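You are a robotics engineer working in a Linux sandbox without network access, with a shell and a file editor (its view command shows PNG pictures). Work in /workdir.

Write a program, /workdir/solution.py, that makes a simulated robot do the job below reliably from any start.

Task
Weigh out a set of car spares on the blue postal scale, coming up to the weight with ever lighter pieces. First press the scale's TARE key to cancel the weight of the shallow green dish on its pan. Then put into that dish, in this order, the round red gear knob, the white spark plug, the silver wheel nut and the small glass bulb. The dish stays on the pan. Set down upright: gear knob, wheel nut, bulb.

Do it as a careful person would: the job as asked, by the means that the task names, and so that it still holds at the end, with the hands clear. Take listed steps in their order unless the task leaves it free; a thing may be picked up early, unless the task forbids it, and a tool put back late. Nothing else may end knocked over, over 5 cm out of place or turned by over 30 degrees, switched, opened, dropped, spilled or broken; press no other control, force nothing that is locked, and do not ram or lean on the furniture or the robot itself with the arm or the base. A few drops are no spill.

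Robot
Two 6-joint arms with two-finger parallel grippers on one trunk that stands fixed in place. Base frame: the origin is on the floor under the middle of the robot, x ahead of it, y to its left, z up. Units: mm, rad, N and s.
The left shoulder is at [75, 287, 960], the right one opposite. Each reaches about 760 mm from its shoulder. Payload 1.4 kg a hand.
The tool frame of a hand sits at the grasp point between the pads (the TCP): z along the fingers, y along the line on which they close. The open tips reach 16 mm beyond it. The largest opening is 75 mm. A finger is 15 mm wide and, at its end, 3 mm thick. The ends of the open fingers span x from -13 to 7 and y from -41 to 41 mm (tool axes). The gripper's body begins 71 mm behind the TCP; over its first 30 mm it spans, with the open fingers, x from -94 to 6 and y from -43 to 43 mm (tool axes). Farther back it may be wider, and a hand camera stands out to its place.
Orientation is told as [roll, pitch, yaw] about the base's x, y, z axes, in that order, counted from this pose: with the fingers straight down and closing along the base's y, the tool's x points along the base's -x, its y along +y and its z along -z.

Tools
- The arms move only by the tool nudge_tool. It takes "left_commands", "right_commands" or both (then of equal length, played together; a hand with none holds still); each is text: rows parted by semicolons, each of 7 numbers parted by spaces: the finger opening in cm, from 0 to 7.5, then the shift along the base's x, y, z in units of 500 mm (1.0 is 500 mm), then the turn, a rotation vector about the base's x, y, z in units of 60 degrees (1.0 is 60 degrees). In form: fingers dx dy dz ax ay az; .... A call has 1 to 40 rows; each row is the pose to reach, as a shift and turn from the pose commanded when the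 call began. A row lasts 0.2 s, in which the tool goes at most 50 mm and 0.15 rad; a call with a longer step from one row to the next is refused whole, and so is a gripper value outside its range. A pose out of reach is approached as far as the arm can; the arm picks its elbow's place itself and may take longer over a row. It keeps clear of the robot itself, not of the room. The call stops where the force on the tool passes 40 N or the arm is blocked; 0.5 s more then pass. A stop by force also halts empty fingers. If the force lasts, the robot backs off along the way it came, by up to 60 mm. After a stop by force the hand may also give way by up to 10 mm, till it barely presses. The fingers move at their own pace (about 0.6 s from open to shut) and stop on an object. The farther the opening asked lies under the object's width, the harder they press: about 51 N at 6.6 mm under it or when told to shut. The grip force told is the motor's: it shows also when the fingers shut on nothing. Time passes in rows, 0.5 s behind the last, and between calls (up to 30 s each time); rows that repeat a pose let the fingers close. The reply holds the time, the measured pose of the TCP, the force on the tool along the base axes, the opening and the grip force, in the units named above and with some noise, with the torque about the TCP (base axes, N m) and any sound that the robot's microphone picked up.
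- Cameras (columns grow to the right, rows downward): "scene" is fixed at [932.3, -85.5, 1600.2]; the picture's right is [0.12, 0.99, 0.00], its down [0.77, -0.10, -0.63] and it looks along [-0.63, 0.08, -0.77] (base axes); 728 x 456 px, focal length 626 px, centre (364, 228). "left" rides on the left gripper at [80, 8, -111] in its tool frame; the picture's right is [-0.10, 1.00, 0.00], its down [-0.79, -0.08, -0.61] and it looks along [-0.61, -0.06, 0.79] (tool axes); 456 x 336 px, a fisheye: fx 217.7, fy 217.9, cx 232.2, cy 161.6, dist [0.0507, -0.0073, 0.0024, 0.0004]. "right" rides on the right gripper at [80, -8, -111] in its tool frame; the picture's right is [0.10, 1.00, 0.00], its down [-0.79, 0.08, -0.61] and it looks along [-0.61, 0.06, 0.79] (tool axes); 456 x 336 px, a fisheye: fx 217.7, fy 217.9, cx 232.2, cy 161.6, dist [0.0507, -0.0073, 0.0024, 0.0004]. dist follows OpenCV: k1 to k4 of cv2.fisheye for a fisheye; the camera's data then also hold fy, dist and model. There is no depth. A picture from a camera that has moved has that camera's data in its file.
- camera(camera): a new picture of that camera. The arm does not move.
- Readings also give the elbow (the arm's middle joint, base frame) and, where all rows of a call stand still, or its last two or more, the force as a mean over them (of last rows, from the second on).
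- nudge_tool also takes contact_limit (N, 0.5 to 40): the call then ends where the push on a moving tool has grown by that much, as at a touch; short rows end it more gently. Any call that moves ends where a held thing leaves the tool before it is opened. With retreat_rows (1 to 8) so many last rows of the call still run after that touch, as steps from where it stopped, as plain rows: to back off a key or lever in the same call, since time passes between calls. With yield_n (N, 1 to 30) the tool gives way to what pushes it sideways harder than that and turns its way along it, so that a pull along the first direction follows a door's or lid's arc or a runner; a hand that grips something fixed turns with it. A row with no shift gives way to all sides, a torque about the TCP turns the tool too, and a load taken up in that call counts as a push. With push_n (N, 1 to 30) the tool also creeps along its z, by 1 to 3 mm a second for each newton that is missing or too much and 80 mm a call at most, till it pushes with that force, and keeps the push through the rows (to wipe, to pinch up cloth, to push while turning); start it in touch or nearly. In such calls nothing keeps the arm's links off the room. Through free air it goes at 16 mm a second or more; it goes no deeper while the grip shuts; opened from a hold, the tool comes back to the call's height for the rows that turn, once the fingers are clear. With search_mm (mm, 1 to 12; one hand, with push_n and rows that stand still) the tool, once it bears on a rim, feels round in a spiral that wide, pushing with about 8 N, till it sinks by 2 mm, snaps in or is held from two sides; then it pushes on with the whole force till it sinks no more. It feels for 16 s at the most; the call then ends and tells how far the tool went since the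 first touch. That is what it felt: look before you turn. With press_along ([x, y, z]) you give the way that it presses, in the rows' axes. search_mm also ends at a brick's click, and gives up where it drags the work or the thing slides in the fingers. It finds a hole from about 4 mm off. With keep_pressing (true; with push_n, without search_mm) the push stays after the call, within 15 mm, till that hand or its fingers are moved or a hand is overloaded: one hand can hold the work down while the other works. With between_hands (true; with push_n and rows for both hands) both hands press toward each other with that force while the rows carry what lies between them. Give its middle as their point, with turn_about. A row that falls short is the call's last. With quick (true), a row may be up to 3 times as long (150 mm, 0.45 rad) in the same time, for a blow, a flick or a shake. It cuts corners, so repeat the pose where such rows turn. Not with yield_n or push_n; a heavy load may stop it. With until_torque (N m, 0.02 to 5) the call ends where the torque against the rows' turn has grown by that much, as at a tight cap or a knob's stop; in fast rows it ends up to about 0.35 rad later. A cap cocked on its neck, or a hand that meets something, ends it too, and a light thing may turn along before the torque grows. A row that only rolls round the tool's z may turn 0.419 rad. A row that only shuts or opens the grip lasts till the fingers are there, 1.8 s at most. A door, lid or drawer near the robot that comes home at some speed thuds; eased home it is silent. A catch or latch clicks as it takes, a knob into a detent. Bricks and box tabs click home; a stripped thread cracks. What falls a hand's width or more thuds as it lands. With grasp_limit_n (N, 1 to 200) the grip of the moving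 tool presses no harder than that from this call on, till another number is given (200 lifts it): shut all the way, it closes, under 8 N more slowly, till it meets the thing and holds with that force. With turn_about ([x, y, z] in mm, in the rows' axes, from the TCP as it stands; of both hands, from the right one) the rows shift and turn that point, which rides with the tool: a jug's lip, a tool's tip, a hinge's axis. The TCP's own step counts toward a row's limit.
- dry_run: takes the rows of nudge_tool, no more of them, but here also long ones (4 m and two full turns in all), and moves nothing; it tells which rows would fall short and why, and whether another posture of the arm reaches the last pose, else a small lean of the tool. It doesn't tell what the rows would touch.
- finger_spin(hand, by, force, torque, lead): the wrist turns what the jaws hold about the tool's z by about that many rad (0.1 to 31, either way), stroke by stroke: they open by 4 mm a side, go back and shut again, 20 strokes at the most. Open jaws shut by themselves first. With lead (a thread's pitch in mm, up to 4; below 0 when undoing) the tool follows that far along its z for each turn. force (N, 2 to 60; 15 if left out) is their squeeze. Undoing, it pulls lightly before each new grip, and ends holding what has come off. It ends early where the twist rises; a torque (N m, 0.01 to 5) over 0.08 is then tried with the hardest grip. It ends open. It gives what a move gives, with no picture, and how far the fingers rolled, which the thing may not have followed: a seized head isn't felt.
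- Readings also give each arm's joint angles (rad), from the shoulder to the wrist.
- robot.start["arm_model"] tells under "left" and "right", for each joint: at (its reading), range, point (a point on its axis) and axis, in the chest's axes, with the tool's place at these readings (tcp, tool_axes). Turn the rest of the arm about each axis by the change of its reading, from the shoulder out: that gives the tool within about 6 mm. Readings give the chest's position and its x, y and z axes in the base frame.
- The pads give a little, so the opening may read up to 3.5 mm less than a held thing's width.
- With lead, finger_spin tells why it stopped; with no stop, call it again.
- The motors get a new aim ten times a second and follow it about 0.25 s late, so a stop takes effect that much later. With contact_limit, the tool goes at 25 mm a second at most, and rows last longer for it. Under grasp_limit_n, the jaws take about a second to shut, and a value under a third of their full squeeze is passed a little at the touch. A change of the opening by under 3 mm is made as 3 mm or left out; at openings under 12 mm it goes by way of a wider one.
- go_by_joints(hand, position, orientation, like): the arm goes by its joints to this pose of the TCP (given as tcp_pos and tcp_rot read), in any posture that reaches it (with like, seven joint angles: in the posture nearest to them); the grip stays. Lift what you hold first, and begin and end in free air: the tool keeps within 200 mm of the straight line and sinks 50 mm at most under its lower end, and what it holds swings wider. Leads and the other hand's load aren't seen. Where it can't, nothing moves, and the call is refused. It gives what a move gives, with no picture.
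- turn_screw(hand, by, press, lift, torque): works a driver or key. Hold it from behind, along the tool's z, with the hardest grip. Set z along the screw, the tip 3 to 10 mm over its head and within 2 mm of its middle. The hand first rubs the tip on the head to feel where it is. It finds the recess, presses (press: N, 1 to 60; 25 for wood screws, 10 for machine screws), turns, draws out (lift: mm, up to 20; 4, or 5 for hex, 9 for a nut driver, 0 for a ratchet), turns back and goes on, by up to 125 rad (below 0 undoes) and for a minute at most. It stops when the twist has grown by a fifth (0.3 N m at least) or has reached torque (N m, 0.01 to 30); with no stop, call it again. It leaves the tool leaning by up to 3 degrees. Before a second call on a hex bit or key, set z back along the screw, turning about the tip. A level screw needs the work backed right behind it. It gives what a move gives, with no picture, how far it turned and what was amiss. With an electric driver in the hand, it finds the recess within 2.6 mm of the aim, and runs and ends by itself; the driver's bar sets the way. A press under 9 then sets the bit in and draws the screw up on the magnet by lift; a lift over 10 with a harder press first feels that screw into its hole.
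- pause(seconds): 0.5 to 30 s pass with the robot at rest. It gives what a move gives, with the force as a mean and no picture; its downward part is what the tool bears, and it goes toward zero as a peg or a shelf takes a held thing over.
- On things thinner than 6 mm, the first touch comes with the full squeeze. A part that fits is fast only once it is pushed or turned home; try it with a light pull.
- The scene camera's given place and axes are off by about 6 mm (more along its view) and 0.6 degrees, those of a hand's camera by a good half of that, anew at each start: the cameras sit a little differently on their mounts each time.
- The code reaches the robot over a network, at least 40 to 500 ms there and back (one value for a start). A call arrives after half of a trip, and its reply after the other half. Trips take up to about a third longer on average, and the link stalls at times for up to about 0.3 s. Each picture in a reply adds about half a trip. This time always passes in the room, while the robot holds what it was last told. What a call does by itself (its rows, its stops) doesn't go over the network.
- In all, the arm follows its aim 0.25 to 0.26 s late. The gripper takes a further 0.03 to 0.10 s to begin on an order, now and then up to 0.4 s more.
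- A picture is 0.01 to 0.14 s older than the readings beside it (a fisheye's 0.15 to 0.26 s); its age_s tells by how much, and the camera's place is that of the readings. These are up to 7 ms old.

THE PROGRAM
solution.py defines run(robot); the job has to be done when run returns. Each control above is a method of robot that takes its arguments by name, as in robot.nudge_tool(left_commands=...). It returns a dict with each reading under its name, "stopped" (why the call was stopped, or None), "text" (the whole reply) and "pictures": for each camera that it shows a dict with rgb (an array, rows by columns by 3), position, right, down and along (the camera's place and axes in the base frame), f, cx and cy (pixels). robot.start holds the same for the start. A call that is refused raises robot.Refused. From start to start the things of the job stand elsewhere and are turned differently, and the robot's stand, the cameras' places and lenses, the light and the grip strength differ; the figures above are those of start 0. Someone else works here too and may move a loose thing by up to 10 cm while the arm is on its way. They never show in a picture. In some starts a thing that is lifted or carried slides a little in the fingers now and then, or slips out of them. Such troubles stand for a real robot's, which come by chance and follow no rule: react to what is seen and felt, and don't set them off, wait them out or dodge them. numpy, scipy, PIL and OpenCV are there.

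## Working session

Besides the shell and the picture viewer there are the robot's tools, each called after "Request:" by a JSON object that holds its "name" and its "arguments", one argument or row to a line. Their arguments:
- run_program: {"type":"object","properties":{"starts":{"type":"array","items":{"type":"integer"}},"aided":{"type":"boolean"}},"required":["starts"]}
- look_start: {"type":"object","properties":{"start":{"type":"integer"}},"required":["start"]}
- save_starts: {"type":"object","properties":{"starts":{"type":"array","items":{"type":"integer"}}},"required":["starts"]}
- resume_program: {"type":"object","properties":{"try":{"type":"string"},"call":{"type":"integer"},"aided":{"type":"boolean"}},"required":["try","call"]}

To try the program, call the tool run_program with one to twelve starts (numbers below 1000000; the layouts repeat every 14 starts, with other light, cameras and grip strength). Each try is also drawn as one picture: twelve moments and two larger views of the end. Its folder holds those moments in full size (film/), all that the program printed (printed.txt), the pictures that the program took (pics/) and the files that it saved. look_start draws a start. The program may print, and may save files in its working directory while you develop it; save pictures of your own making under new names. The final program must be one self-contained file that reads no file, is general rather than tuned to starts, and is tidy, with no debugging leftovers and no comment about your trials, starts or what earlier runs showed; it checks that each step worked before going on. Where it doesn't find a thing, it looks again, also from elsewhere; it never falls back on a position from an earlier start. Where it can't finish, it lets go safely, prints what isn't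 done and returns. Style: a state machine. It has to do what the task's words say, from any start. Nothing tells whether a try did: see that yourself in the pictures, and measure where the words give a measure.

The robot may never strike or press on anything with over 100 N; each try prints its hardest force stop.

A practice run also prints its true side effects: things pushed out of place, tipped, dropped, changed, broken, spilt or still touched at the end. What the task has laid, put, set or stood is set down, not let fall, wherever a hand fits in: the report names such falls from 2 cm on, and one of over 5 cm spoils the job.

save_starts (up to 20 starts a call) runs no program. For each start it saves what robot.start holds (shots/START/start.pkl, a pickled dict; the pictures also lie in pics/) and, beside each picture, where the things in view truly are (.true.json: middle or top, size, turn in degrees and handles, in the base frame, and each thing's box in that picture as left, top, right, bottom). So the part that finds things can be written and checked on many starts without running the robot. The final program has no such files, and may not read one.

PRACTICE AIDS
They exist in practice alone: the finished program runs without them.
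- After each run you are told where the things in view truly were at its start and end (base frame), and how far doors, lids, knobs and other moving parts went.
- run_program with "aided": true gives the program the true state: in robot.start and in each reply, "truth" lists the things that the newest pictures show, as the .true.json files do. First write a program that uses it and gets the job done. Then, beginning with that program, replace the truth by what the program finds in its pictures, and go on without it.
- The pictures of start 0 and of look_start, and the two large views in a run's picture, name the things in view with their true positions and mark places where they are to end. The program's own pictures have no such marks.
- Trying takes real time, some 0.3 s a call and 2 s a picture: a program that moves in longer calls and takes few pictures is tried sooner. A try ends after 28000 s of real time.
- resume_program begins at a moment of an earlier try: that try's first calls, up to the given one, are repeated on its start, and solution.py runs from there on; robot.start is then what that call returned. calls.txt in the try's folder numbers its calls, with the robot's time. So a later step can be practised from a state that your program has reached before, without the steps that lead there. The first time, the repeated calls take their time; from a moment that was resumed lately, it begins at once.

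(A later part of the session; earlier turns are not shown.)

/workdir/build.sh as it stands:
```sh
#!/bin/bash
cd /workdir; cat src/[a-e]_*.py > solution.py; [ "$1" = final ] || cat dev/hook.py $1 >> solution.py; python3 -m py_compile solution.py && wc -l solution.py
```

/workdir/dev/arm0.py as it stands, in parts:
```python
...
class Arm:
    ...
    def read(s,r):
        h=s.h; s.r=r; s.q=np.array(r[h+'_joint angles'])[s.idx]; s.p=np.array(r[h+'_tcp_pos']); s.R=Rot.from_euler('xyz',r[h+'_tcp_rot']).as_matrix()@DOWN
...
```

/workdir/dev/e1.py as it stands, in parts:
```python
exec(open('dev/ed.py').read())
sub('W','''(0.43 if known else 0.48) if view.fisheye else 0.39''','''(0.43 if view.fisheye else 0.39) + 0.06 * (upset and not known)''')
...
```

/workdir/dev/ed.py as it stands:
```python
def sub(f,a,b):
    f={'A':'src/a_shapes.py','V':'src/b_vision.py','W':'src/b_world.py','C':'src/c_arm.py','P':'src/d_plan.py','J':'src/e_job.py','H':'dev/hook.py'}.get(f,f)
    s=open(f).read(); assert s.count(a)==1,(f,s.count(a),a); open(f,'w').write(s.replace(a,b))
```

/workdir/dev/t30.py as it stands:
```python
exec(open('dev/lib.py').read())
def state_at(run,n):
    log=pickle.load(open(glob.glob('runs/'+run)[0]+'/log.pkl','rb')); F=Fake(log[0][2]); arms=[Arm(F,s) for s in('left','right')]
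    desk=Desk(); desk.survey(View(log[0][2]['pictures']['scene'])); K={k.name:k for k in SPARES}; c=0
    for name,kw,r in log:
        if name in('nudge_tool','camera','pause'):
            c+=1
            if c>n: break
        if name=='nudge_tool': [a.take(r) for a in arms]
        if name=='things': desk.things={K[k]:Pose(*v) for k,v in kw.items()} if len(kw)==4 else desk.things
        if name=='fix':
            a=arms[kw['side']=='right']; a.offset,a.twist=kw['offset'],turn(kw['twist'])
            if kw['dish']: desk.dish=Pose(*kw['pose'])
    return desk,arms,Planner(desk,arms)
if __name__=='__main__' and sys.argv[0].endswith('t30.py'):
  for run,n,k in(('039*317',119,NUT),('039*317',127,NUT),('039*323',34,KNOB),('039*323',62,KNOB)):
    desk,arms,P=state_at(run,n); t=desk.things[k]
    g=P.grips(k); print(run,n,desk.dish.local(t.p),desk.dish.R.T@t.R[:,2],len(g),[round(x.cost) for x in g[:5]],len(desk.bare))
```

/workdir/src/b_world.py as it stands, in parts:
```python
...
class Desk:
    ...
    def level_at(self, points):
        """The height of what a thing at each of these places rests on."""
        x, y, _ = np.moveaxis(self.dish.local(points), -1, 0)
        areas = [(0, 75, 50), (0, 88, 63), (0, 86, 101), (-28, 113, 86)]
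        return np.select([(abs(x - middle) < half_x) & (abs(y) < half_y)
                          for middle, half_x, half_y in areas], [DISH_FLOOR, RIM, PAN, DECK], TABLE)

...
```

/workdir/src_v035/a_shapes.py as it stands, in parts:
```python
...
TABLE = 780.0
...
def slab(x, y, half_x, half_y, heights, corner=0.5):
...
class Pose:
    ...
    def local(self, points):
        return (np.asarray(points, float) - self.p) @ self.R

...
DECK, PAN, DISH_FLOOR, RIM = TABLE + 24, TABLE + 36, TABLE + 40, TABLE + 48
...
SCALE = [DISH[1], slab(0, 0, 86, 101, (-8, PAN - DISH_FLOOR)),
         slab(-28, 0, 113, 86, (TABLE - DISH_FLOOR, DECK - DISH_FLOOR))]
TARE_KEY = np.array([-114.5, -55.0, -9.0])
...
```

```bash
cd /workdir && grep -n "level_at\|past_scale\|SCALE" src/*.py | cut -c1-150; sed -n '/^def search/,/^def fit_sighting/p' src/b_vision.py | head -150; dev/tr.sh 043_start318 | head -14 | cut -c1-330; cat dev/res.sh
```

```text
src/a_shapes.py:221:SCALE = [DISH[1], slab(0, 0, 86, 101, (-8, PAN - DISH_FLOOR)),
src/b_world.py:21:    def level_at(self, points):
src/b_world.py:31:        place = np.r_[seen.p[:2], self.level_at(seen.p) + height]
src/b_world.py:38:    def past_scale(self, view):
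src/b_world.py:40:        return np.float32(~np.any([view.cover(self.dish.place(part)) for part in SCALE], 0))
src/b_world.py:46:            return ((self.level_at(points) == level) & (abs(y) < 560)
src/b_world.py:51:            view = view.only(self.past_scale(view))
src/b_world.py:72:                height = self.level_at(guess.p) + kind.rest(seen)[1]
src/b_world.py:82:        known, credit = self.things.get(kind), -0.05 * (self.level_at(pose.p) in LEDGES)
src/b_world.py:125:                                 & (self.level_at(all_round) == TABLE), 1)]
src/b_world.py:126:        self.overview, past_scale = view, self.past_scale(view)
src/b_world.py:129:            if known and known.p[2] < DECK and not sample(past_scale, view.project(known.p)):
src/d_plan.py:53:        rim = 6 * (without in desk.things and desk.level_at(desk.things[without].p) == PAN)
src/d_plan.py:273:        level, found = self.desk.level_at(thing.p), []
src/d_plan.py:305:        if self.desk.level_at(thing.p) > TABLE or not len(self.desk.bare):
src/e_job.py:301:            goal, level = self.grip_pose(), self.desk.level_at(self.desk.things[kind].p)
src/e_job.py:337:            level = self.desk.level_at(before.p)
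src/e_job.py:409:            self.desk.hints[self.kind] = np.r_[arm.pose.p[:2], self.desk.level_at(arm.pose.p)]
def search(view, kind, level, allowed):
    """The few likeliest poses, by colour, of a thing that rests on a level."""
    if kind is KNOB:
        return search_knob(view, level, allowed)
    tilt, height = kind.rests[0]
    z_key, _, colour = min(kind.probes, key=lambda probe: abs(probe[0] - (kind is NUT) * 14))
    step = 1 if view.fisheye is None else 2
    pixels = np.argwhere((view.maps[colour] * view.free)[::step, ::step] > 0.5)[:, ::-1] * step
    spots = view.on_level(pixels, level + height + z_key * np.cos(tilt))
    spots = spots[allowed(spots)]
    spots = spots[np.unique((spots[:, :2] // 3) @ [4096, 1], return_index=True)[1]]
    round_about = spots[:, None] + 26 * attitude(np.arange(8) * np.pi / 4)[:, :, 0]
    spots = spots[view.look_up("ground", round_about, 0.5).mean(1) > 0.3]
    if not len(spots):
        return []
    index, yaws = grid(np.arange(len(spots)), np.arange(0, 360 if tilt else 1, 10) * DEG)
    axes = attitude(yaws, tilt)[:, :, 2]
    centres = spots[index] - z_key * axes
    scores, found = likeness(view, kind, centres, axes), []
    least = max(0.15, (0.6 if view.fisheye else 0.4) * scores.max())
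    while scores.max() > least and len(found) < (3 if view.fisheye else 6):
        top = scores.argmax()
        nearby = (norm(centres - centres[top]) < 18) & (axes @ axes[top] > 0.5)
        alike = ramp(scores / scores[top], 0.85, 1) * nearby
        found.append(Pose(alike @ centres / alike.sum(), attitude(bearing(alike @ axes), tilt)))
        scores[nearby] = 0
    return found


def search_knob(view, level, allowed):
    """The likely places of the knob's ball: red patches of a size that suits this level."""
    red = cv2.morphologyEx((view.maps["red"] > 0.3).astype(np.uint8), cv2.MORPH_OPEN,
                           np.ones((3, 3), np.uint8))
    found = []
    for contour in cv2.findContours(red, cv2.RETR_EXTERNAL, cv2.CHAIN_APPROX_NONE)[0]:
        if len(contour) > 30:
            patch = cv2.drawContours(np.zeros_like(red), [contour], 0, 1, cv2.FILLED)
            depth = cv2.distanceTransform(patch, cv2.DIST_L2, 5)
            pixel = np.argwhere(depth > 0.7 * depth.max()).mean(0)[::-1]
            distance = view.focal[0] * np.sqrt(1500 / patch.sum())
            ball = view.pose.p + view.rays(pixel) * distance
            resting = view.on_level(pixel, level + 27)
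            if abs(ball[2] - resting[2]) < 14 + 0.16 * distance and allowed(resting):
                found.append(Pose(ball if view.fisheye else resting, np.eye(3)))
    return found


def search_dish(view):
    """A first guess of the dish's pose: the green patch that is most like its rim."""
    green = cv2.morphologyEx((view.maps["green"] > 0.5).astype(np.uint8), cv2.MORPH_OPEN,
                             np.ones((5, 5), np.uint8))
    best, least = None, 60.0
    for contour in cv2.findContours(green, cv2.RETR_EXTERNAL, cv2.CHAIN_APPROX_NONE)[0]:
        rim = view.on_level(contour[:, 0], DISH_FLOOR + 5)[:, :2].astype(np.float32)
        centre, size, angle = cv2.minAreaRect(rim)
        middle = np.array([*centre, DISH_FLOOR])
        misfit = abs(max(size) - 172) + abs(min(size) - 122)
        if misfit < least and 200 < middle[0] < 800 and abs(middle[1]) < 500:
            yaw = (angle + 90 * (size[1] > size[0])) * DEG
            yaw += np.pi * (abs(wrap(yaw - bearing(middle))) > np.pi / 2)
            best, least = Pose(middle, attitude(yaw)), misfit
    return best


# ---------------------------------------------------------------- fitting outlines

def outline(view, camera, pieces, pose):
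    """Points on a body's outline (in its own frame), their outward pixel normals and pieces."""
    middle = unit(np.vstack([pose.place(p) for _, p in pieces]).mean(0) - camera.p)
    facing = Pose(camera.p, attitude(bearing(middle), np.arccos(middle[2])))

    def flatten(points):
        seen = facing.local(pose.place(points))
        return (300 * seen[:, :2] / np.maximum(seen[:, 2:], 1)).astype(np.float32)

    loops = [p[cv2.convexHull(flatten(p), returnPoints=False)[:, 0]] for _, p in pieces]
    hulls = [flatten(loop) for loop in loops]
    found = []
    for k, loop in enumerate(loops):
        loop = np.vstack([loop, loop[:1]])
        pixels = view.project(pose.place(loop), camera)
        run = np.r_[0, np.cumsum(norm(np.diff(pixels, axis=0)) + 1e-6)]
        marks = np.arange(0.01, run[-1] - 0.02, max(1.5, run[-1] / 150))
        points, ahead = (np.stack([np.interp(at, run, column) for column in loop.T], 1)
                         for at in (marks, marks + 0.01))
        tangent = unit(view.project(pose.place(ahead), camera)
                       - view.project(pose.place(points), camera))
        bare = [all(cv2.pointPolygonTest(hull, point, True) < -1.5
                    for j, hull in enumerate(hulls) if j != k)
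                for point in flatten(points).tolist()]
        found.append(np.c_[points, tangent[:, 1], -tangent[:, 0], np.full(len(points), k)][bare])
    found = np.vstack(found)
    return found[:, :3], found[:, 3:5], found[:, 5].astype(int)


def find_edges(view, pixels, normals, colours, reach):
    """How far along each normal the body ends (px), and how clearly (0 to 1)."""
    offsets = np.arange(-reach - 3, reach + 3.1, 0.5)
    lines = pixels[:, None] + normals[:, None] * offsets[:, None]
    if reach > 2:
        body = np.zeros(lines.shape[:2], np.float32)
        for colour in set(colours):
            body[colours == colour] = sample(view.maps[colour], lines[colours == colour])
    else:
        rgb = sample(view.rgb, lines)
        behind = rgb[:, -3:].mean(1, keepdims=True)
        change = rgb - behind
        shade = np.sum(change * unit(behind), -1, keepdims=True)
        body = norm(change - 0.8 * shade * unit(behind)) / 30
    taps = np.arange(-5, 6) * 0.5
    kernel = -taps * np.exp(-taps ** 2 / 1.6)
    fall = cv2.filter2D(body, -1, kernel[None] / kernel[:5].sum())[:, 5:-5]
    favoured = fall[:, 1:-1] * (1 - 0.3 * (offsets[6:-6] / reach) ** 2)
    rows, peak = np.arange(len(fall)), favoured.argmax(1) + 1
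    before, top, after = (fall[rows, peak + k] for k in (-1, 0, 1))
    shift = 0.25 * (before - after) / np.minimum(before - 2 * top + after, -1e-6)
    shift = offsets[5:-5][peak] + np.clip(shift, -0.5, 0.5)
    near_edge = pixels[:, None] + normals[:, None] * (shift[:, None] + [-2, 0, 2])[..., None]
    valid = (sample(view.free, near_edge).min(1) > 0.9) & (np.abs(shift) < reach + 0.2)
    return shift, ramp(top, 0.1, 0.4) * valid


def fit_sighting(view, seen, poses, covariance, range_error):
== runs/043_start318
0:survey fit 0.9 fit 0.67 fit 0.63 fit 0.51 1:tare dish 0.85 dish 0.93 dish 0.71 dish 0.75  ['heard: click'] dish 0.82 display 34
18:plan  r h15 l30 o75 [ 534. -206. 810.]>h15 l30 c2/4 at [55. 0. 30.] 18:approach fit 0.92 20:descend fit 0.85 fit 0.7 26:close width 42.8 27:aim  r >h15 l30 c2/4 at [55. 6. 30.] 27:carry carry: test drop at z 871 30:recover 31:survey fit 0.72 fit 0.66 fit 0.62 fit 0.51
33:plan  r h86 l38 o75 [ 577. -231. 802.]>h120 l-30 r-26 c6/13 at [55. 6. 30.] 33:approach fit 0.85 35:descend fit 0.77 fit 0.59 fit 0.63 fit 0.66 fit 0.64 56:close width 41.2 57:aim  r >h120 l-30 r-28 c6/14 at [55. 6. 30.] 57:carry 59:set_down dish 0.99 dish 0.99 rest [ 1.8 -0.1 3. ] 71:inspect fit 0.87 72:survey fit 0.87 fit 0
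74:plan  r h-40 l22 o46 [ 452. -318. 789.]>h-15 l22 c1/6 at [-15. 24. 9.] 74:approach fit 0.72 76:descend fit 0.68 rest [ 0.8 -0.5 -2.3] fit 0.68 86:close width 14.6 87:aim  r >h-15 l22 c1/6 at [-15. 24. 9.] 87:carry carry: test drop at z 871 90:recover 91:survey fit 0.87 fit 0.67 fit 0.63 fit 0.51
93:plan  r SLIDE h-60 l-7 o75 [ 533. -154. 789.]>h-60 l-7 c21/21 at [ -8. -171. -31.] 93:approach fit 0.7 95:slide fit 0.67 rest [2.4 2.3 1.8] width 19.5 111:inspect fit 0.76 112:survey fit 0.87 fit 0.57 fit 0.62 fit 0.51
114:plan  r SLIDE h-60 l0 o75 [ 520. -184. 789.]>h-60 l0 c0/0 at [ -9. -203. -31.] 114:approach fit 0.76 116:slide fit 0.79 rest [-0.9 0.9 0.2] width 14.8 133:inspect fit 0.76 134:survey fit 0.87 fit 0.65 fit 0.63 fit 0.52
136:plan  r h-60 l23 o46 [ 516. -231. 789.]>h-15 l22 c2/6 at [-15. 24. 9.] 136:approach fit 0.7 138:descend fit 0.67 rest [-0.2 -0.6 0.9] fit 0.73 149:close width 14.6 150:aim  r >h-15 l22 c2/6 at [-15. 24. 9.] 150:carry 152:set_down dish 0.96 dish 0.91 rest [1.7 0.3 2.8] 163:inspect fit 0.67 164:survey fit 0.87 fit 0.71 fit 0.6
166:plan  l h-3 l22 o50 [413. 210. 789.]>h0 l22 c1/2 at [-55. -12. 9.] 166:approach dish 0.74 dish 0.78
171:plan  l h-3 l30 o50 [413. 210. 789.]>h-15 l38 c3/6 at [ 5. -24. 10.] 171:approach fit 0.54 173:descend fit 0.61 rest [2.2 1.2 3.3] fit 0.6 rest [1.2 0.7 2. ] fit 0.63 186:close width 19.5 187:aim  l >h-60 l38 c3/6 at [ 5. -24. 10.] 187:carry carry: test drop at z 851 190:recover 191:survey fit 0.88 fit 0.71 fit 0.62 fit None
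193:plan 193:seek fit None 195:survey fit 0.87 fit 0.71 fit 0.62 fit 0.44
197:plan  l SLIDE h-90 l45 o75 [553. 74. 790.]>h-90 l45 c55/55 at [-35. 137. -30.] 197:approach fit 0.38
199:plan  l h-84 l38 r-7 o41 [548. 75. 826.]>h75 l37 c30/68 at [-90. 300. -29.] 199:approach fit 0.33 201:descend fit 0.43
205:plan  r h32 l30 o41 [546. 59. 829.]>h60 l30 c5/6 at [ 5. -18. 9.] 205:approach fit None approach: the wheel nut is not where it was 208:recover 208:survey fit 0.87 fit 0.71 fit 0.62 fit 0.44
#!/bin/bash
cd /workdir; (cat dev/resume.py; echo "RUN,CALL='/workdir/runs/$1',$2") > /tmp/r.py; ./build.sh /tmp/r.py
```

```bash
cd /workdir && cp -r src src_v043 && python3 - <<'E'
exec(open('dev/ed.py').read())
sub('W','''        """The height of what a thing at each of these places rests on."""
        x, y, _ = np.moveaxis(self.dish.local(points), -1, 0)
        areas = [(0, 75, 50), (0, 88, 63), (0, 86, 101), (-28, 113, 86)]
''','''        """The height of what a thing at each of these places rests on; the pan overhangs."""
        x, y, z = np.moveaxis(self.dish.local(points), -1, 0)
        areas = [(0, 75, 50), (0, 88, 63), (0, 86, np.where(z > DECK - DISH_FLOOR, 101, 86)),
                 (-28, 113, 86)]
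''')
sub('A','''         slab(-28, 0, 113, 86, (TABLE - DISH_FLOOR, DECK - DISH_FLOOR))]''','''         slab(-28, 0, 113, 86, (DECK - DISH_FLOOR,))]''')
E
./build.sh; H=300 python3 dev/show.py '043*318' '[194,199,201,228,230,255]' 3 1; grep -n "camera" runs/043_start318/calls.txt | sed -n '50,75p' | cut -c1-60 | tr '\n' ';'; cat dev/t32.py
```

```text
2076 solution.py
201:201 541.1 s camera;204:204 548.6 s camera;208:208 563.4 s camera;210:210 570.0 s camera;212:212 587.9 s camera;215:215 595.6 s camera;217:217 613.2 s camera;219:219 624.9 s camera;222:222 631.6 s camera;224:224 652.6 s camera;227:227 661.1 s camera;229:229 680.8 s camera;231:231 696.3 s camera;233:233 708.3 s camera;240:240 724.0 s camera;242:242 757.9 s camera;244:244 767.2 s camera;246:246 801.0 s camera;249:249 807.8 s camera;251:251 829.3 s camera;254:254 837.0 s camera;256:256 856.2 s camera;258:258 879.9 s camera;260:260 889.3 s camera;263:263 895.3 s camera;265:265 915.8 s camera;exec(open('dev/t30.py').read().split("if __name__")[0])
exec(open('dev/hook.py').read().split('def _ang')[1].split('def _wrap')[0].join(['def _ang','']))
def best(P,k):
    s=P.choose(k,P.grips(k),[]); sl=min(P.slides(k),key=lambda o:o.cost,default=None)
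    return s,sl
run,n,k,side,tilt=eval(sys.argv[1]); ys=eval(sys.argv[2])
desk,arms,P=state_at(run,n)
for y in ys:
    out=[]
    for yaw in range(0,360,30):
        h=[r[1] for r in k.rests if abs(r[0]-tilt*DEG)<.01][0]
        desk.things[k]=Pose(desk.dish.place([-20,side*y,TABLE+h-DISH_FLOOR]),desk.dish.R@attitude(yaw*DEG,tilt*DEG))
        if Surroundings(desk,k).gap(k.spheres(desk.things[k])[None],TABLE)[0]<(-14 if k is not KNOB else -9): out.append('   -   '); continue
        t=time.time(); s,sl=best(P,k)
        out.append('%3s/%-3d'%('%d'%s.grip.cost if s else 'X',min(sl.cost,999)))
    print(k.name,y,' '.join(out),'%.0fs'%(time.time()-t),sl.way,_ang(sl.hand.R),flush=True)
```

View /workdir/pics/m.png

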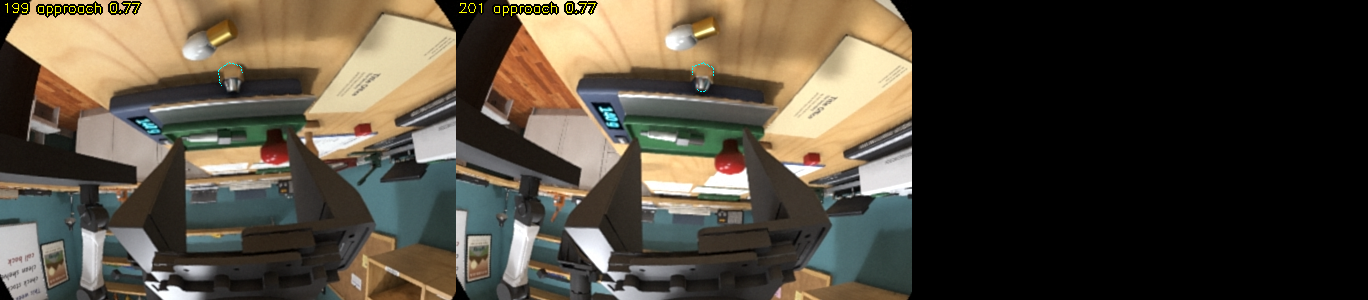

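```bash
cd /workdir && cat dev/resume.py; sed -n '186,196p' runs/043_start318/calls.txt | cut -c1-80
```

```text
# ---- take up an earlier try where it stood
_init=Job.__init__
def _init2(self,robot):
    log=_pk.load(open(RUN+'/log.pkl','rb')); now=robot.start; robot.start=log[0][2]; robot.log[0]=log[0]
    _init(self,robot); [a.take(now) for a in self.arms]; K={k.name:k for k in SPARES}; n=0; things={}
    for name,kw,r in log:
        if name in('nudge_tool','camera','pause'):
            n+=1
            if n>CALL: break
        if name=='camera' and kw['camera']=='scene': over=r['pictures']['scene']
        if name=='state' and kw['name']=='close': self.desk.taken[K[kw['kind']]]=things[K[kw['kind']]],View(over); last=K[kw['kind']]
        if name=='state' and kw['name']=='inspect': self.placed.add(K[kw['kind']])
        if name=='things': things={K[k]:Pose(*v) for k,v in kw.items()}
        if name=='nudge_tool' and r['stopped']: hint=np.r_[r[next(k for k in kw if 'comm' in k)[:-9]+'_tcp_pos'][:2],TABLE]
    self.desk.things=things; self.tared=True; self.desk.upset.add(last); self.desk.hints[last]=hint
Job.__init__=_init2
186 482.0 s camera
187 485.8 s nudge_tool
188 488.9 s nudge_tool
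189 492.1 s nudge_tool
190 494.6 s nudge_tool
191 496.4 s nudge_tool
192 500.0 s nudge_tool
193 500.2 s camera
194 514.4 s nudge_tool
195 514.5 s camera
196 519.5 s nudge_tool
```

```bash
cd /workdir && dev/res.sh 043_start318 191
```

```text
2093 solution.py
```

Request:
{"name": "resume_program", "arguments": {
  "try": "043_start318",
  "call": 191,
  "aided": true
}}

```text
start 318: the program ran to its end; ended at 496 s after 0 calls; force stops 0; side effects: wheel nut was dropped, not set down; wheel nut was let fall 5 cm into its place; picture: runs/044_start318/film.png
truly, at the start (base frame, mm): postal scale tare key middle [420.0, -87.0, 809.0], slid to -0.0 (shut 0.0, open 3.0); gear knob middle [530.0, -215.0, 804.0], turned -160.0 degrees; coin dish top [537.0, -40.0, 819.0], turned -4.0 degrees; spark plug middle [437.0, -321.0, 789.0], turned 50.0 degrees; wheel nut middle [408.0, 201.0, 793.0], turned -65.0 degrees; tail lamp bulb middle [532.0, 122.0, 790.0], turned 120.0 degrees; postal scale middle [510.0, -38.0, 798.0], turned -94.0 degrees; coin dish middle [537.0, -40.0, 822.0], turned -4.0 degrees; rubber stamp middle [674.0, -160.0, 819.0], turned -94.0 degrees
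truly, at the end (base frame, mm): postal scale tare key middle [420.0, -87.0, 808.0], slid to -0.0 (shut 0.0, open 3.0); gear knob middle [592.0, -40.0, 844.0], turned 70.0 degrees; coin dish top [537.0, -40.0, 819.0], turned -4.0 degrees; spark plug middle [513.0, -10.0, 829.0], turned 76.0 degrees; wheel nut middle [544.0, 61.0, 793.0], turned -149.0 degrees; tail lamp bulb middle [532.0, 122.0, 790.0], turned 120.0 degrees; coin dish middle [537.0, -40.0, 822.0], turned -4.0 degrees; postal scale middle [510.0, -38.0, 798.0], turned -94.0 degrees; envelope middle [712.0, 28.0, 782.0], turned -92.0 degrees; rubber stamp middle [674.0, -160.0, 819.0], turned -94.0 degrees; envelope middle [730.0, 287.0, 782.0], turned -98.0 degrees; envelope middle [865.0, 278.0, 782.0], turned -91.0 degrees
truly, parts that move: postal scale tare key slides from 0 (shut) to 3 (open) mm: -0 at the start, -0 to 3 on the way, -0 at the end
Traceback (most recent call last):
  File "solution.py", line 2073, in run
    S.job=Job(S); S.job.run()
          ~~~^^^
  File "solution.py", line 2091, in _init2
    self.desk.things=things; self.tared=True; self.desk.upset.add(last); self.desk.hints[last]=hint
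                                                                                               ^^^^
UnboundLocalError: cannot access local variable 'hint' where it is not associated with a value
```

```bash
cd /workdir && sed -i "s/if name=='nudge_tool' and r\['stopped'\]: hint/if name=='nudge_tool': hint/" dev/resume.py && dev/res.sh 043_start318 191
```

```text
2093 solution.py
```

Request:
{"name": "resume_program", "arguments": {
  "try": "043_start318",
  "call": 191,
  "aided": true
}}

```text
start 318: the program ran to its end; ended at 1170 s after 225 calls; force stops 0; side effects: none; picture: runs/045_start318/film.png
truly, at the start (base frame, mm): postal scale tare key middle [420.0, -87.0, 809.0], slid to -0.0 (shut 0.0, open 3.0); gear knob middle [530.0, -215.0, 804.0], turned -160.0 degrees; coin dish top [537.0, -40.0, 819.0], turned -4.0 degrees; spark plug middle [437.0, -321.0, 789.0], turned 50.0 degrees; wheel nut middle [408.0, 201.0, 793.0], turned -65.0 degrees; tail lamp bulb middle [532.0, 122.0, 790.0], turned 120.0 degrees; postal scale middle [510.0, -38.0, 798.0], turned -94.0 degrees; coin dish middle [537.0, -40.0, 822.0], turned -4.0 degrees; rubber stamp middle [674.0, -160.0, 819.0], turned -94.0 degrees
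truly, at the end (base frame, mm): postal scale tare key middle [423.0, -105.0, 809.0], slid to -0.0 (shut 0.0, open 3.0); gear knob middle [594.0, -58.0, 844.0], turned 70.0 degrees; coin dish top [540.0, -59.0, 819.0], turned -4.0 degrees; spark plug middle [516.0, -29.0, 829.0], turned 76.0 degrees; wheel nut middle [491.0, -68.0, 833.0], turned 107.0 degrees; tail lamp bulb middle [541.0, -87.0, 830.0], turned 61.0 degrees; postal scale middle [513.0, -57.0, 798.0], turned -94.0 degrees; coin dish middle [540.0, -59.0, 822.0], turned -4.0 degrees
truly, parts that move: postal scale tare key slides from 0 (shut) to 3 (open) mm: -0 at the start, -0 to -0 on the way, -0 at the end; postage meter print key slides from 0 (shut) to 3 (open) mm: -0 at the start, -0 to -0 on the way, -0 at the end; postage meter rate key slides from 0 (shut) to 3 (open) mm: -0 at the start, -0 to -0 on the way, -0 at the end
descend: the fingers do not line up with the wheel nut
Done.
```

```bash
cd /workdir && dev/tr.sh 045_start318 | cut -c1-400; cat src/c_arm.py
```

```text
== runs/045_start318
0:survey fit 0.87 fit 0.71 fit 0.67 fit None
1:plan 1:seek dish 0.74 dish 0.77 fit 0.45
8:plan  l SLIDE h-90 l38 o75 [547. 75. 789.]>h-90 l38 c20/20 at [ -5. 157. -31.] 8:approach fit 0.37 10:slide fit 0.44 rest [ 1. -0. -0.5] width 19.5 28:inspect fit 0.42 29:survey fit 0.87 fit 0.7 fit 0.59 fit 0.49
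31:plan  l SLIDE h-60 l22 o75 [550. 133. 789.]>h-60 l22 c1/1 at [ -3. 133. -31.] 31:approach fit 0.56
33:plan  l SLIDE h-50 l38 o75 [545. 142. 790.]>h-50 l38 c3/3 at [ -8. 142. -30.] 33:approach fit 0.62 35:slide fit 0.58 rest [ 0.3 0.1 -8.4] width 44.9 54:inspect fit 0.47 55:survey fit 0.87 fit 0.7 fit 0.52 fit None
57:plan 57:seek fit None 59:survey fit 0.87 fit 0.7 fit 0.52 fit None
61:plan 61:seek dish 0.91 dish 0.91 fit 0.48
68:plan 68:seek fit None 71:survey fit 0.87 fit 0.7 fit 0.53 fit None
73:plan 73:seek fit None 75:survey fit 0.87 fit 0.7 fit 0.53 fit 0.41
77:plan  l SLIDE h-130 l-7 o75 [560. 107. 790.]>h-130 l-7 c36/36 at [ -4. 207. -30.] 77:approach fit 0.62
79:plan  l SLIDE h-60 l22 o75 [524. 107. 789.]>h-60 l22 c12/12 at [-60. 196. -31.] 79:approach fit 0.41 81:slide fit 0.41
85:plan  l h-64 l30 o50 [545. 96. 789.]>h-45 l30 c64/65 at [-35. -18. 9.] 85:approach fit 0.47 87:descend fit 0.54 rest [ 3.9 -1. 5.9] fit 0.54 rest [ 6.8 -6.5 3.8] fit 0.49 rest [ 7.2 -5.6 1.1] fit 0.49 rest [2.5 1.2 2.9] fit 0.44 rest [2. 0.8 0.2] descend: the fingers do not line up with the wheel nut 123:recover 124:survey fit 0.87 fit 0.7 fit 0.61 fit 0.42
126:plan 126:seek fit 0.53
128:plan  l h-9 l38 o41 [486. 92. 789.]>h0 l38 c14/17 at [ 5. -24. 9.] 128:approach fit 0.55
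130:plan  l h70 l-8 o50 [530. 84. 789.]>h15 l-8 c25/37 at [-90. 300. -31.] 130:approach fit 0.52 132:descend fit 0.55 rest [3.1 0.7 5.2] fit 0.65 rest [ 1.8 -1. 2.4] fit 0.6 151:close width 19.5 152:aim  l >h30 l-7 c25/38 at [-90. 300. -31.] 152:carry 154:set_down rest [-1.4 0.5 0.7] 160:inspect fit 0.49 161:survey fit 0.87 fit 0.7 fit 0.59 fit 0.58
163:plan  l h-17 l23 o50 [498. 258. 789.]>h-15 l22 c1/5 at [-55. -6. 9.] 163:approach fit 0.53
165:plan  l h17 l23 o50 [497. 258. 789.]>h-15 l22 c1/2 at [-55. -12. 9.] 165:approach fit 0.56 167:descend fit 0.58 rest [0.3 0.3 6.9] fit 0.6 rest [ 0.8 1.3 -0.4] fit 0.59 181:close width 19.5 182:aim  l >h-15 l30 c1/4 at [-55. -12. 10.] 182:carry 184:set_down dish 0.88 dish 0.92 rest [ 0.8 -1.2 2.2] 194:inspect fit 0.55 195:survey fit 0.87 fit 0.7 fit 0.59 fit 0.59
197:plan  l h24 l38 o50 [514. 132. 790.]>h-30 l38 c8/11 at [ -5. -24. 11.] 197:approach fit 0.74 199:descend fit 0.6 rest [ 3.7 -0. 0.5] fit 0.63 210:close width 17.5 211:aim  l >h-30 l38 c8/12 at [ -5. -24. 10.] 211:carry 213:set_down dish 0.96 dish 0.81 rest [ 2.4 -2. 1. ] 222:inspect fit 0.67 223:survey fit 0.87 fit 0.69 fit 0.66 fit 0.58
225:plan 225:finish Done. 


# ---------------------------------------------------------------- the arms

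OPEN = 75.0
FINGERTIP = np.array([4.5, 0, 15.5])
JOINTS = [0, 1, 3, 4, 5, 6]
LEAST_BEND = 0.315      # a straighter elbow does not follow its aim
MOST_CROSSING = 0.97    # swung farther inward, an arm meets the parked one
JOINT_PLAY = np.array([4, 14, 9, 6, 5, 6]) / 1000   # by which friction makes a joint trail
# Sections of a finger: tool z, tool x of its back edge, thickness. Its front edge is at x = 7.
FINGER = np.array([(16, -2, 3), (12, -9, 3), (6, -12, 4.5), (-3, -18, 6), (-16, -28, 10),
                   (-30, -39, 16), (-45, -52, 22), (-60, -70, 25)])
# Spheres (x, y, z, radius) round the gripper's body, the wrist, and the camera on its stalk.
HAND_BODY = np.array([(x, y, -85, 24) for x in (-14, -76) for y in (-45, 0, 45)]
                     + [(-44, 0, -135, 42), (-44, 0, -190, 55), (20, 0, -125, 16),
                        (55, 0, -125, 16), (92, 0, -117, 26)], float)


def finger_points(opening, side):
    return np.array([(x, side * (opening / 2 + out), z) for z, back, thick in FINGER
                     for x in (back, 7) for out in (0, thick)])


def hand_spheres(opening):
    """Spheres round the hand, and along the line on which its fingertips close."""
    fingers = [(x, side * (opening + thick) / 2, z, thick / 2) for z, back, thick in FINGER
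               for x in (back + thick / 3, 7 - thick / 3) for side in (-1, 1)]
    between = [(2, y, 14.5, 1.5) for y in np.linspace(-opening, opening, 7) * 3 / 8]
    return np.vstack([fingers, between, HAND_BODY])


class Hindered(Exception):
    """A step did not go as planned."""


class Arm:
    """One arm: its kinematics, its moves and its camera.

    Poses given to it and told by it are true ones. It learns from pictures of things at
    known places by how much its readings are off.
    """

    def __init__(self, robot, side):
        self.robot, self.side, self.sign = robot, side, 1 if side == "left" else -1
        start, model = robot.start, robot.start["arm_model"][side]
        chest = Pose(np.array(start["chest position"]), np.array(start["chest axes"]).T)
        self.home = np.array(model["at"])[JOINTS]
        self.low, self.high = np.array(model["range"])[JOINTS].T
        self.low[2] = LEAST_BEND
        self.pivots = chest.place(np.array(model["point"])[JOINTS])
        self.axes = unit(np.array(model["axis"])[JOINTS] @ chest.R.T)
        self.home_tool = chest.times(Pose(np.array(model["tcp"]), np.array(model["tool_axes"]).T))
        self.take(start)
        self.opening = OPEN
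        self.lead = np.zeros(6)       # by how much the joints' aims are ahead of the joints
        self.surplus = np.zeros(6)    # and by how much more, after moves that hardly got on
        self.offset, self.twist = np.zeros(3), np.eye(3)
        self.doubt = np.diag(np.square([12, 12, 10, 4 * DEG, 4 * DEG, 4 * DEG, 1, 1, 1]))
        self.landmark, self.last_fix = None, self.read
        view = View(start["pictures"][side])
        self.mount = self.read.inverse().times(view.pose)
        self.seats = self.mount.p + np.transpose(grid(*[np.arange(-12, 12.1, 0.5)] * 3))
        self.misfits = (norm(self.seats - self.mount.p) / 4.5) ** 2
        self.calibrate_mount(view)

    def take(self, reply):
        side = self.side
        self.q = np.array(reply[side + "_joint angles"])[JOINTS]
        self.width, self.squeeze = reply[side + "_gripper_width"], reply[side + "_gripper_force"]
        self.support = reply[side + "_force"][2]
        self.read = Pose(np.array(reply[side + "_tcp_pos"]), Rotation.from_euler(
            "xyz", reply[side + "_tcp_rot"]).as_matrix() @ TOOL_DOWN)

    @property
    def pose(self):
        return Pose(self.read.p + self.offset, self.read.R @ self.rolled(self.twist, self.q))

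    def rolled(self, twist, q):
        """A twist in the hand's axes. It arises ahead of the last joint and does not roll along."""
        roll = turn_about(UP, self.sign * q[..., 5])
        return roll @ twist @ np.swapaxes(roll, -1, -2)

    def outward(self, points):
        """The bearing of points from the shoulder."""
        return bearing(points - self.pivots[0])

    def swing_direction(self, point):
        """The way that a point goes when the shoulder alone raises it."""
        return unit(np.cross(point - self.pivots[1], attitude(self.outward(point))[:, 1]))

    # -- kinematics, for many joint vectors at once

    def chain(self, q):
        """Tool positions and axes as they would be read, and the Jacobians."""
        R, shift = np.tile(np.eye(3), (len(q), 1, 1)), np.zeros((len(q), 3))
        pivots, axes = [], []
        for pivot, axis, angle in zip(self.pivots, self.axes, (q - self.home).T):
            pivots.append(R @ pivot + shift)
            axes.append(R @ axis)
            R = R @ turn_about(axis, angle)
            shift = pivots[-1] - R @ pivot
        p = R @ self.home_tool.p + shift
        columns = np.concatenate([np.cross(axes, p - np.array(pivots)), axes], -1)
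        return p, R @ self.home_tool.R, columns.transpose(1, 2, 0)

    def forward(self, q):
        """True tool positions and axes, and the Jacobians."""
        p, R, jacobians = self.chain(q)
        return p + self.offset, R @ self.rolled(self.twist, q), jacobians

    def inverse(self, p, R, wanted=True):
        """Joint vectors for these poses, and the room (rad) that each leaves to the limits."""
        q = np.tile([0, 0.9, 1.3, 0.4, np.pi / 2, 0], (len(p), 1))
        swing = self.outward(p - 100 * R[:, :, 2] - 44 * R[:, :, 0])
        heading = bearing(R[:, :, 1]) - np.pi / 2
        q[:, 0], q[:, 5] = -self.sign * swing, self.sign * wrap(heading - swing)
        weights = np.array([1, 1, 1, 200, 200, 200.0])
        wrist = p - 150 * R[:, :, 2] - 44 * R[:, :, 0]
        miss = np.full(len(p), 100.0)
        busy = np.flatnonzero(wanted & (norm(wrist - self.pivots[1]) < 620))
        for _ in range(16):
            if not len(busy):
                break
            at, axes, J = self.forward(q[busy])
            error = np.c_[p[busy] - at, turn_vector(R[busy] @ axes.transpose(0, 2, 1))] * weights
            miss[busy] = norm(error)
            Jt = J.transpose(0, 2, 1) * weights
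            step = np.linalg.solve(Jt @ Jt.transpose(0, 2, 1) + 25 * np.eye(6),
                                   Jt @ error[..., None])[..., 0]
            step /= np.maximum(1, np.abs(step).max(1, keepdims=True) / 0.5)
            q[busy] = np.clip(q[busy] + step, self.low, self.high)
            busy = busy[(miss[busy] > 0.05) & (np.abs(step).max(1) > 1e-4)]
        room = np.c_[q - self.low, self.high - q, 4 * (MOST_CROSSING - q[:, 0])].min(1)
        return q, np.where(miss < 0.5, room, -miss / 100)

    def reaches(self, pose):
        return self.inverse(pose.p[None], pose.R[None])[1][0] > 0.07

    def joints_for(self, pose):
        q, room = self.inverse(pose.p[None], pose.R[None])
        if room[0] < -0.04:
            raise Hindered(f"a pose is out of the {self.side} arm's reach")
        return q[0]

    # -- moves

    def nudge(self, rows, **options):
        text = ";".join(" ".join(f"{value:.6f}" for value in [self.opening / 10, *row])
                        for row in rows)
        reply = self.robot.nudge_tool(**{self.side + "_commands": text}, **options)
        self.take(reply)
        if reply["stopped"] or "out of reach" in reply["text"]:
            self.lead, self.surplus = np.zeros((2, 6))
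            raise Hindered(reply["stopped"] or f"the {self.side} arm fell short")

    def drive(self, aims):
        """Shift the joints' aims, a row for each, from the first of these to the last."""
        p, R, _ = self.chain(np.vstack([aims, aims[-1]]))
        for first in range(0, len(p) - 1, 40):
            part = slice(first + 1, first + 41)
            self.nudge(np.c_[(p[part] - p[first]) / 500,
                             turn_vector(R[part] @ R[first].T) / (60 * DEG)])

    def follow(self, waypoints, pace):
        """Go through these joint vectors at so many mm a row, leading each joint by its play."""
        aims, at, lead, start = [self.q + self.lead], self.q, self.lead, self.read.p[2]
        for q in waypoints:
            lead = np.where(np.abs(q - at) > 0.001, np.sign(q - at) * JOINT_PLAY, lead)
            p, R, _ = self.chain(np.linspace(aims[-1], q + lead, 9))
            turns = norm(turn_vector(R[1:] @ R[:-1].transpose(0, 2, 1)))
            count = int(8 * max(norm(np.diff(p, axis=0)).max() / pace, turns.max() / 0.13)) + 1
            aims += list(np.linspace(aims[-1], q + lead, count + 1)[1:])
            at = q
        self.drive(aims)
        self.lead = np.clip(aims[-1] - self.q, -JOINT_PLAY, JOINT_PLAY)
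        self.surplus += aims[-1] - self.q - self.lead
        self.surplus *= abs(self.read.p[2] - start) < 4
        if self.support > 6.5 and self.read.p[2] > self.chain(aims[-1][None])[0][0, 2] + 5:
            raise Hindered(f"the {self.side} hand came down on something")

    def move(self, pose, pace=35.0, tolerance=12.0):
        """Move, and move again as long as the hand has not got there."""
        for _ in range(4):
            self.follow([self.joints_for(pose)], pace)
            if norm(self.pose.p - pose.p) < tolerance:
                return

    def swung(self, q, height):
        """These joint angles, with the shoulder turned so that the hand rises by this much."""
        slope = self.forward(q.reshape(-1, 6))[2][:, 2, 1]
        return q + np.eye(6)[1] * height / slope.reshape(*q.shape[:-1], 1)

    def steer(self, lead, rows):
        """Shift the joints' aims, in so many rows, till they lead by this much."""
        aims = np.linspace(self.q + self.lead, self.q + lead, rows + 1)
        self.drive(aims)
        self.lead = aims[-1] - self.q

    def come_down(self, pose, heights):
        """Pass through the places from which swings down by these heights would end at the pose."""
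        self.follow([self.swung(self.joints_for(pose), height) for height in heights], pace=12)

    def line_up(self, pose, height):
        """Come down to this height, and correct till a swing from there would end at the pose.

        Returns False if the hand is held up even there.
        """
        for _ in range(4):
            self.come_down(pose, [height])
            if self.pose.p[2] > pose.p[2] + height + 4 and not (self.dip(11) or self.dip(7)):
                return False
            landing = self.swung(self.q, pose.p[2] - self.pose.p[2])
            if norm(self.forward(landing[None])[0][0] - pose.p) < 1.5:
                break
        return True

    def dip(self, depth, rows=3):
        """Swing down with the shoulder alone; tells whether the hand went along.

        Thus it can only lag behind because it is held up, and not because a joint turns back
        and sticks.
        """
        height, lead = self.read.p[2], self.lead.copy()
        lead[1] = max(lead[1], JOINT_PLAY[1])
        self.steer(self.swung(self.q, -depth) - self.q + lead, rows)
        return height - self.read.p[2] > 2.5

    def ease_off(self):
        """Stop pressing on what the hand has come to rest on."""
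        self.lead, self.surplus = self.lead + self.surplus, np.zeros(6)
        self.steer(np.zeros(6), 2)

    def rise(self, height):
        """Swing the hand up by this much."""
        goal = self.read.p[2] + height
        for _ in range(5):
            if goal - self.read.p[2] > 6:
                self.follow([self.swung(self.q, goal - self.read.p[2])], pace=10)

    def touch_down(self, pose, spare):
        """Come to rest at this pose, or over it, or up to so many mm under it."""
        if not self.line_up(pose, 12):
            return self.ease_off()
        self.dip(self.pose.p[2] - pose.p[2] - 1, rows=5)
        self.sink(pose.p[2] - spare)

    def sink(self, lowest):
        """Swing down in small steps till the hand is held up."""
        while self.dip(7, 3):
            if self.pose.p[2] < lowest:
                raise Hindered("the hand met nothing to rest on")
        self.ease_off()

    def rests_on(self, level):
        """Take note that the fingertips touch this level."""
        tips = np.vstack([finger_points(self.width, side)[:8] for side in (-1, 1)])
        excess = self.pose.place(tips)[:, 2].min() - level - 1
        if excess > 11:
            raise Hindered("a finger came down on something")
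        doubt = self.doubt + np.diag([1, 1, 4] + [DEG ** 2] * 3 + [0] * 3)
        gain = doubt[2] / (doubt[2, 2] + 0.3)
        self.offset = self.offset - gain[:3] * excess
        self.doubt, self.last_fix = doubt - np.outer(gain, doubt[2]), self.read

    def press(self, force):
        self.nudge(np.zeros((2 + force // 2, 6)), push_n=force, press_along=[0, 0, -1])
        self.lead, self.surplus = np.zeros((2, 6))

    def holds(self):
        return self.opening == 0 and self.width > 4 and self.squeeze > 2

    def check_hold(self):
        if not self.holds():
            raise Hindered("the fingers have lost their hold")

    def set_fingers(self, opening, force=None):
        self.opening = opening
        options = {} if force is None else {"grasp_limit_n": force}
        self.nudge(np.zeros((3, 6)), **options)

    # -- seeing

    def look(self):
        view = View(self.robot.camera(camera=self.side)["pictures"][self.side])
        self.calibrate_mount(view)
        view.pose = self.mount
        for side in (-1, 1):
            finger = finger_points(self.width, side)
            for first in range(0, len(finger) - 4, 4):
                view.free[view.cover(finger[first:first + 8])] = 0
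        view.free[int(view.project([0, 0, -52])[1]):] = 0
        view.pose = self.pose.times(self.mount)
        return view

    def calibrate_mount(self, view):
        """Shift the camera on its mount to where it agrees best with all views of the fingertips.

        Shut fingers, which are shown to it against the dish, are trusted the most.
        """
        view.pose, shut = self.mount, self.width < 2
        for y in [0] if shut else [-39.2, 39.2] if self.width > OPEN - 2 else []:
            tip = np.array([5.2, y, 16])
            if (pixel := find_fingertip(view, tip, 0.2 if shut else 0.06)) is not None:
                misses = norm(np.cross(tip - self.seats, view.rays(pixel)))
                self.misfits += np.minimum(misses / 0.8, 4 if shut else 2.5) ** 2
        shift = self.seats[self.misfits.argmin()] - self.mount.p
        self.mount, self.offset = self.mount.shifted(shift), self.offset - self.pose.R @ shift

    def fix(self, view, known, spreads, fit):
        """Correct the hand's pose, and a body's place and yaw, by a picture of the body.

        The spreads tell how well the body's place (mm) and yaw are known beforehand, and
        fit(poses, covariance) gives the correction. Returns the body's pose, or None.
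        """
        way = norm(self.read.p - self.last_fix.p) + 120 * norm(
            turn_vector(self.read.R @ self.last_fix.R.T))
        doubt = self.doubt + np.diag(np.square(
            [0.6 + 0.025 * way] * 3 + [(0.1 + 0.004 * way) * DEG] * 3 + [0.1, 0.1, 0.001]))
        if self.landmark is not known:
            doubt[6:], doubt[:, 6:] = 0, 0
            doubt[6:, 6:] = np.diag(np.square([spreads[0], spreads[0], spreads[1]]))
        hand = self.pose

        def poses(x):
            axes = hand.R @ self.rolled(turn(x[3:6]), self.q)
            return (Pose(hand.p + x[:3], axes).times(self.mount),
                    Pose(known.p + [x[6], x[7], 0], turn_about(UP, x[8]) @ known.R))

        state, doubt = fit(poses, doubt)
        if state is None:
            return None
        self.offset, self.twist = self.offset + state[:3], self.twist @ turn(state[3:6])
        view.pose, self.landmark = poses(state)
        self.doubt, self.last_fix = (doubt + doubt.T) / 2, self.read
        return self.landmark
```

```bash
cd /workdir && ./build.sh && cp -r src src_v045
```

```text
2076 solution.py
```

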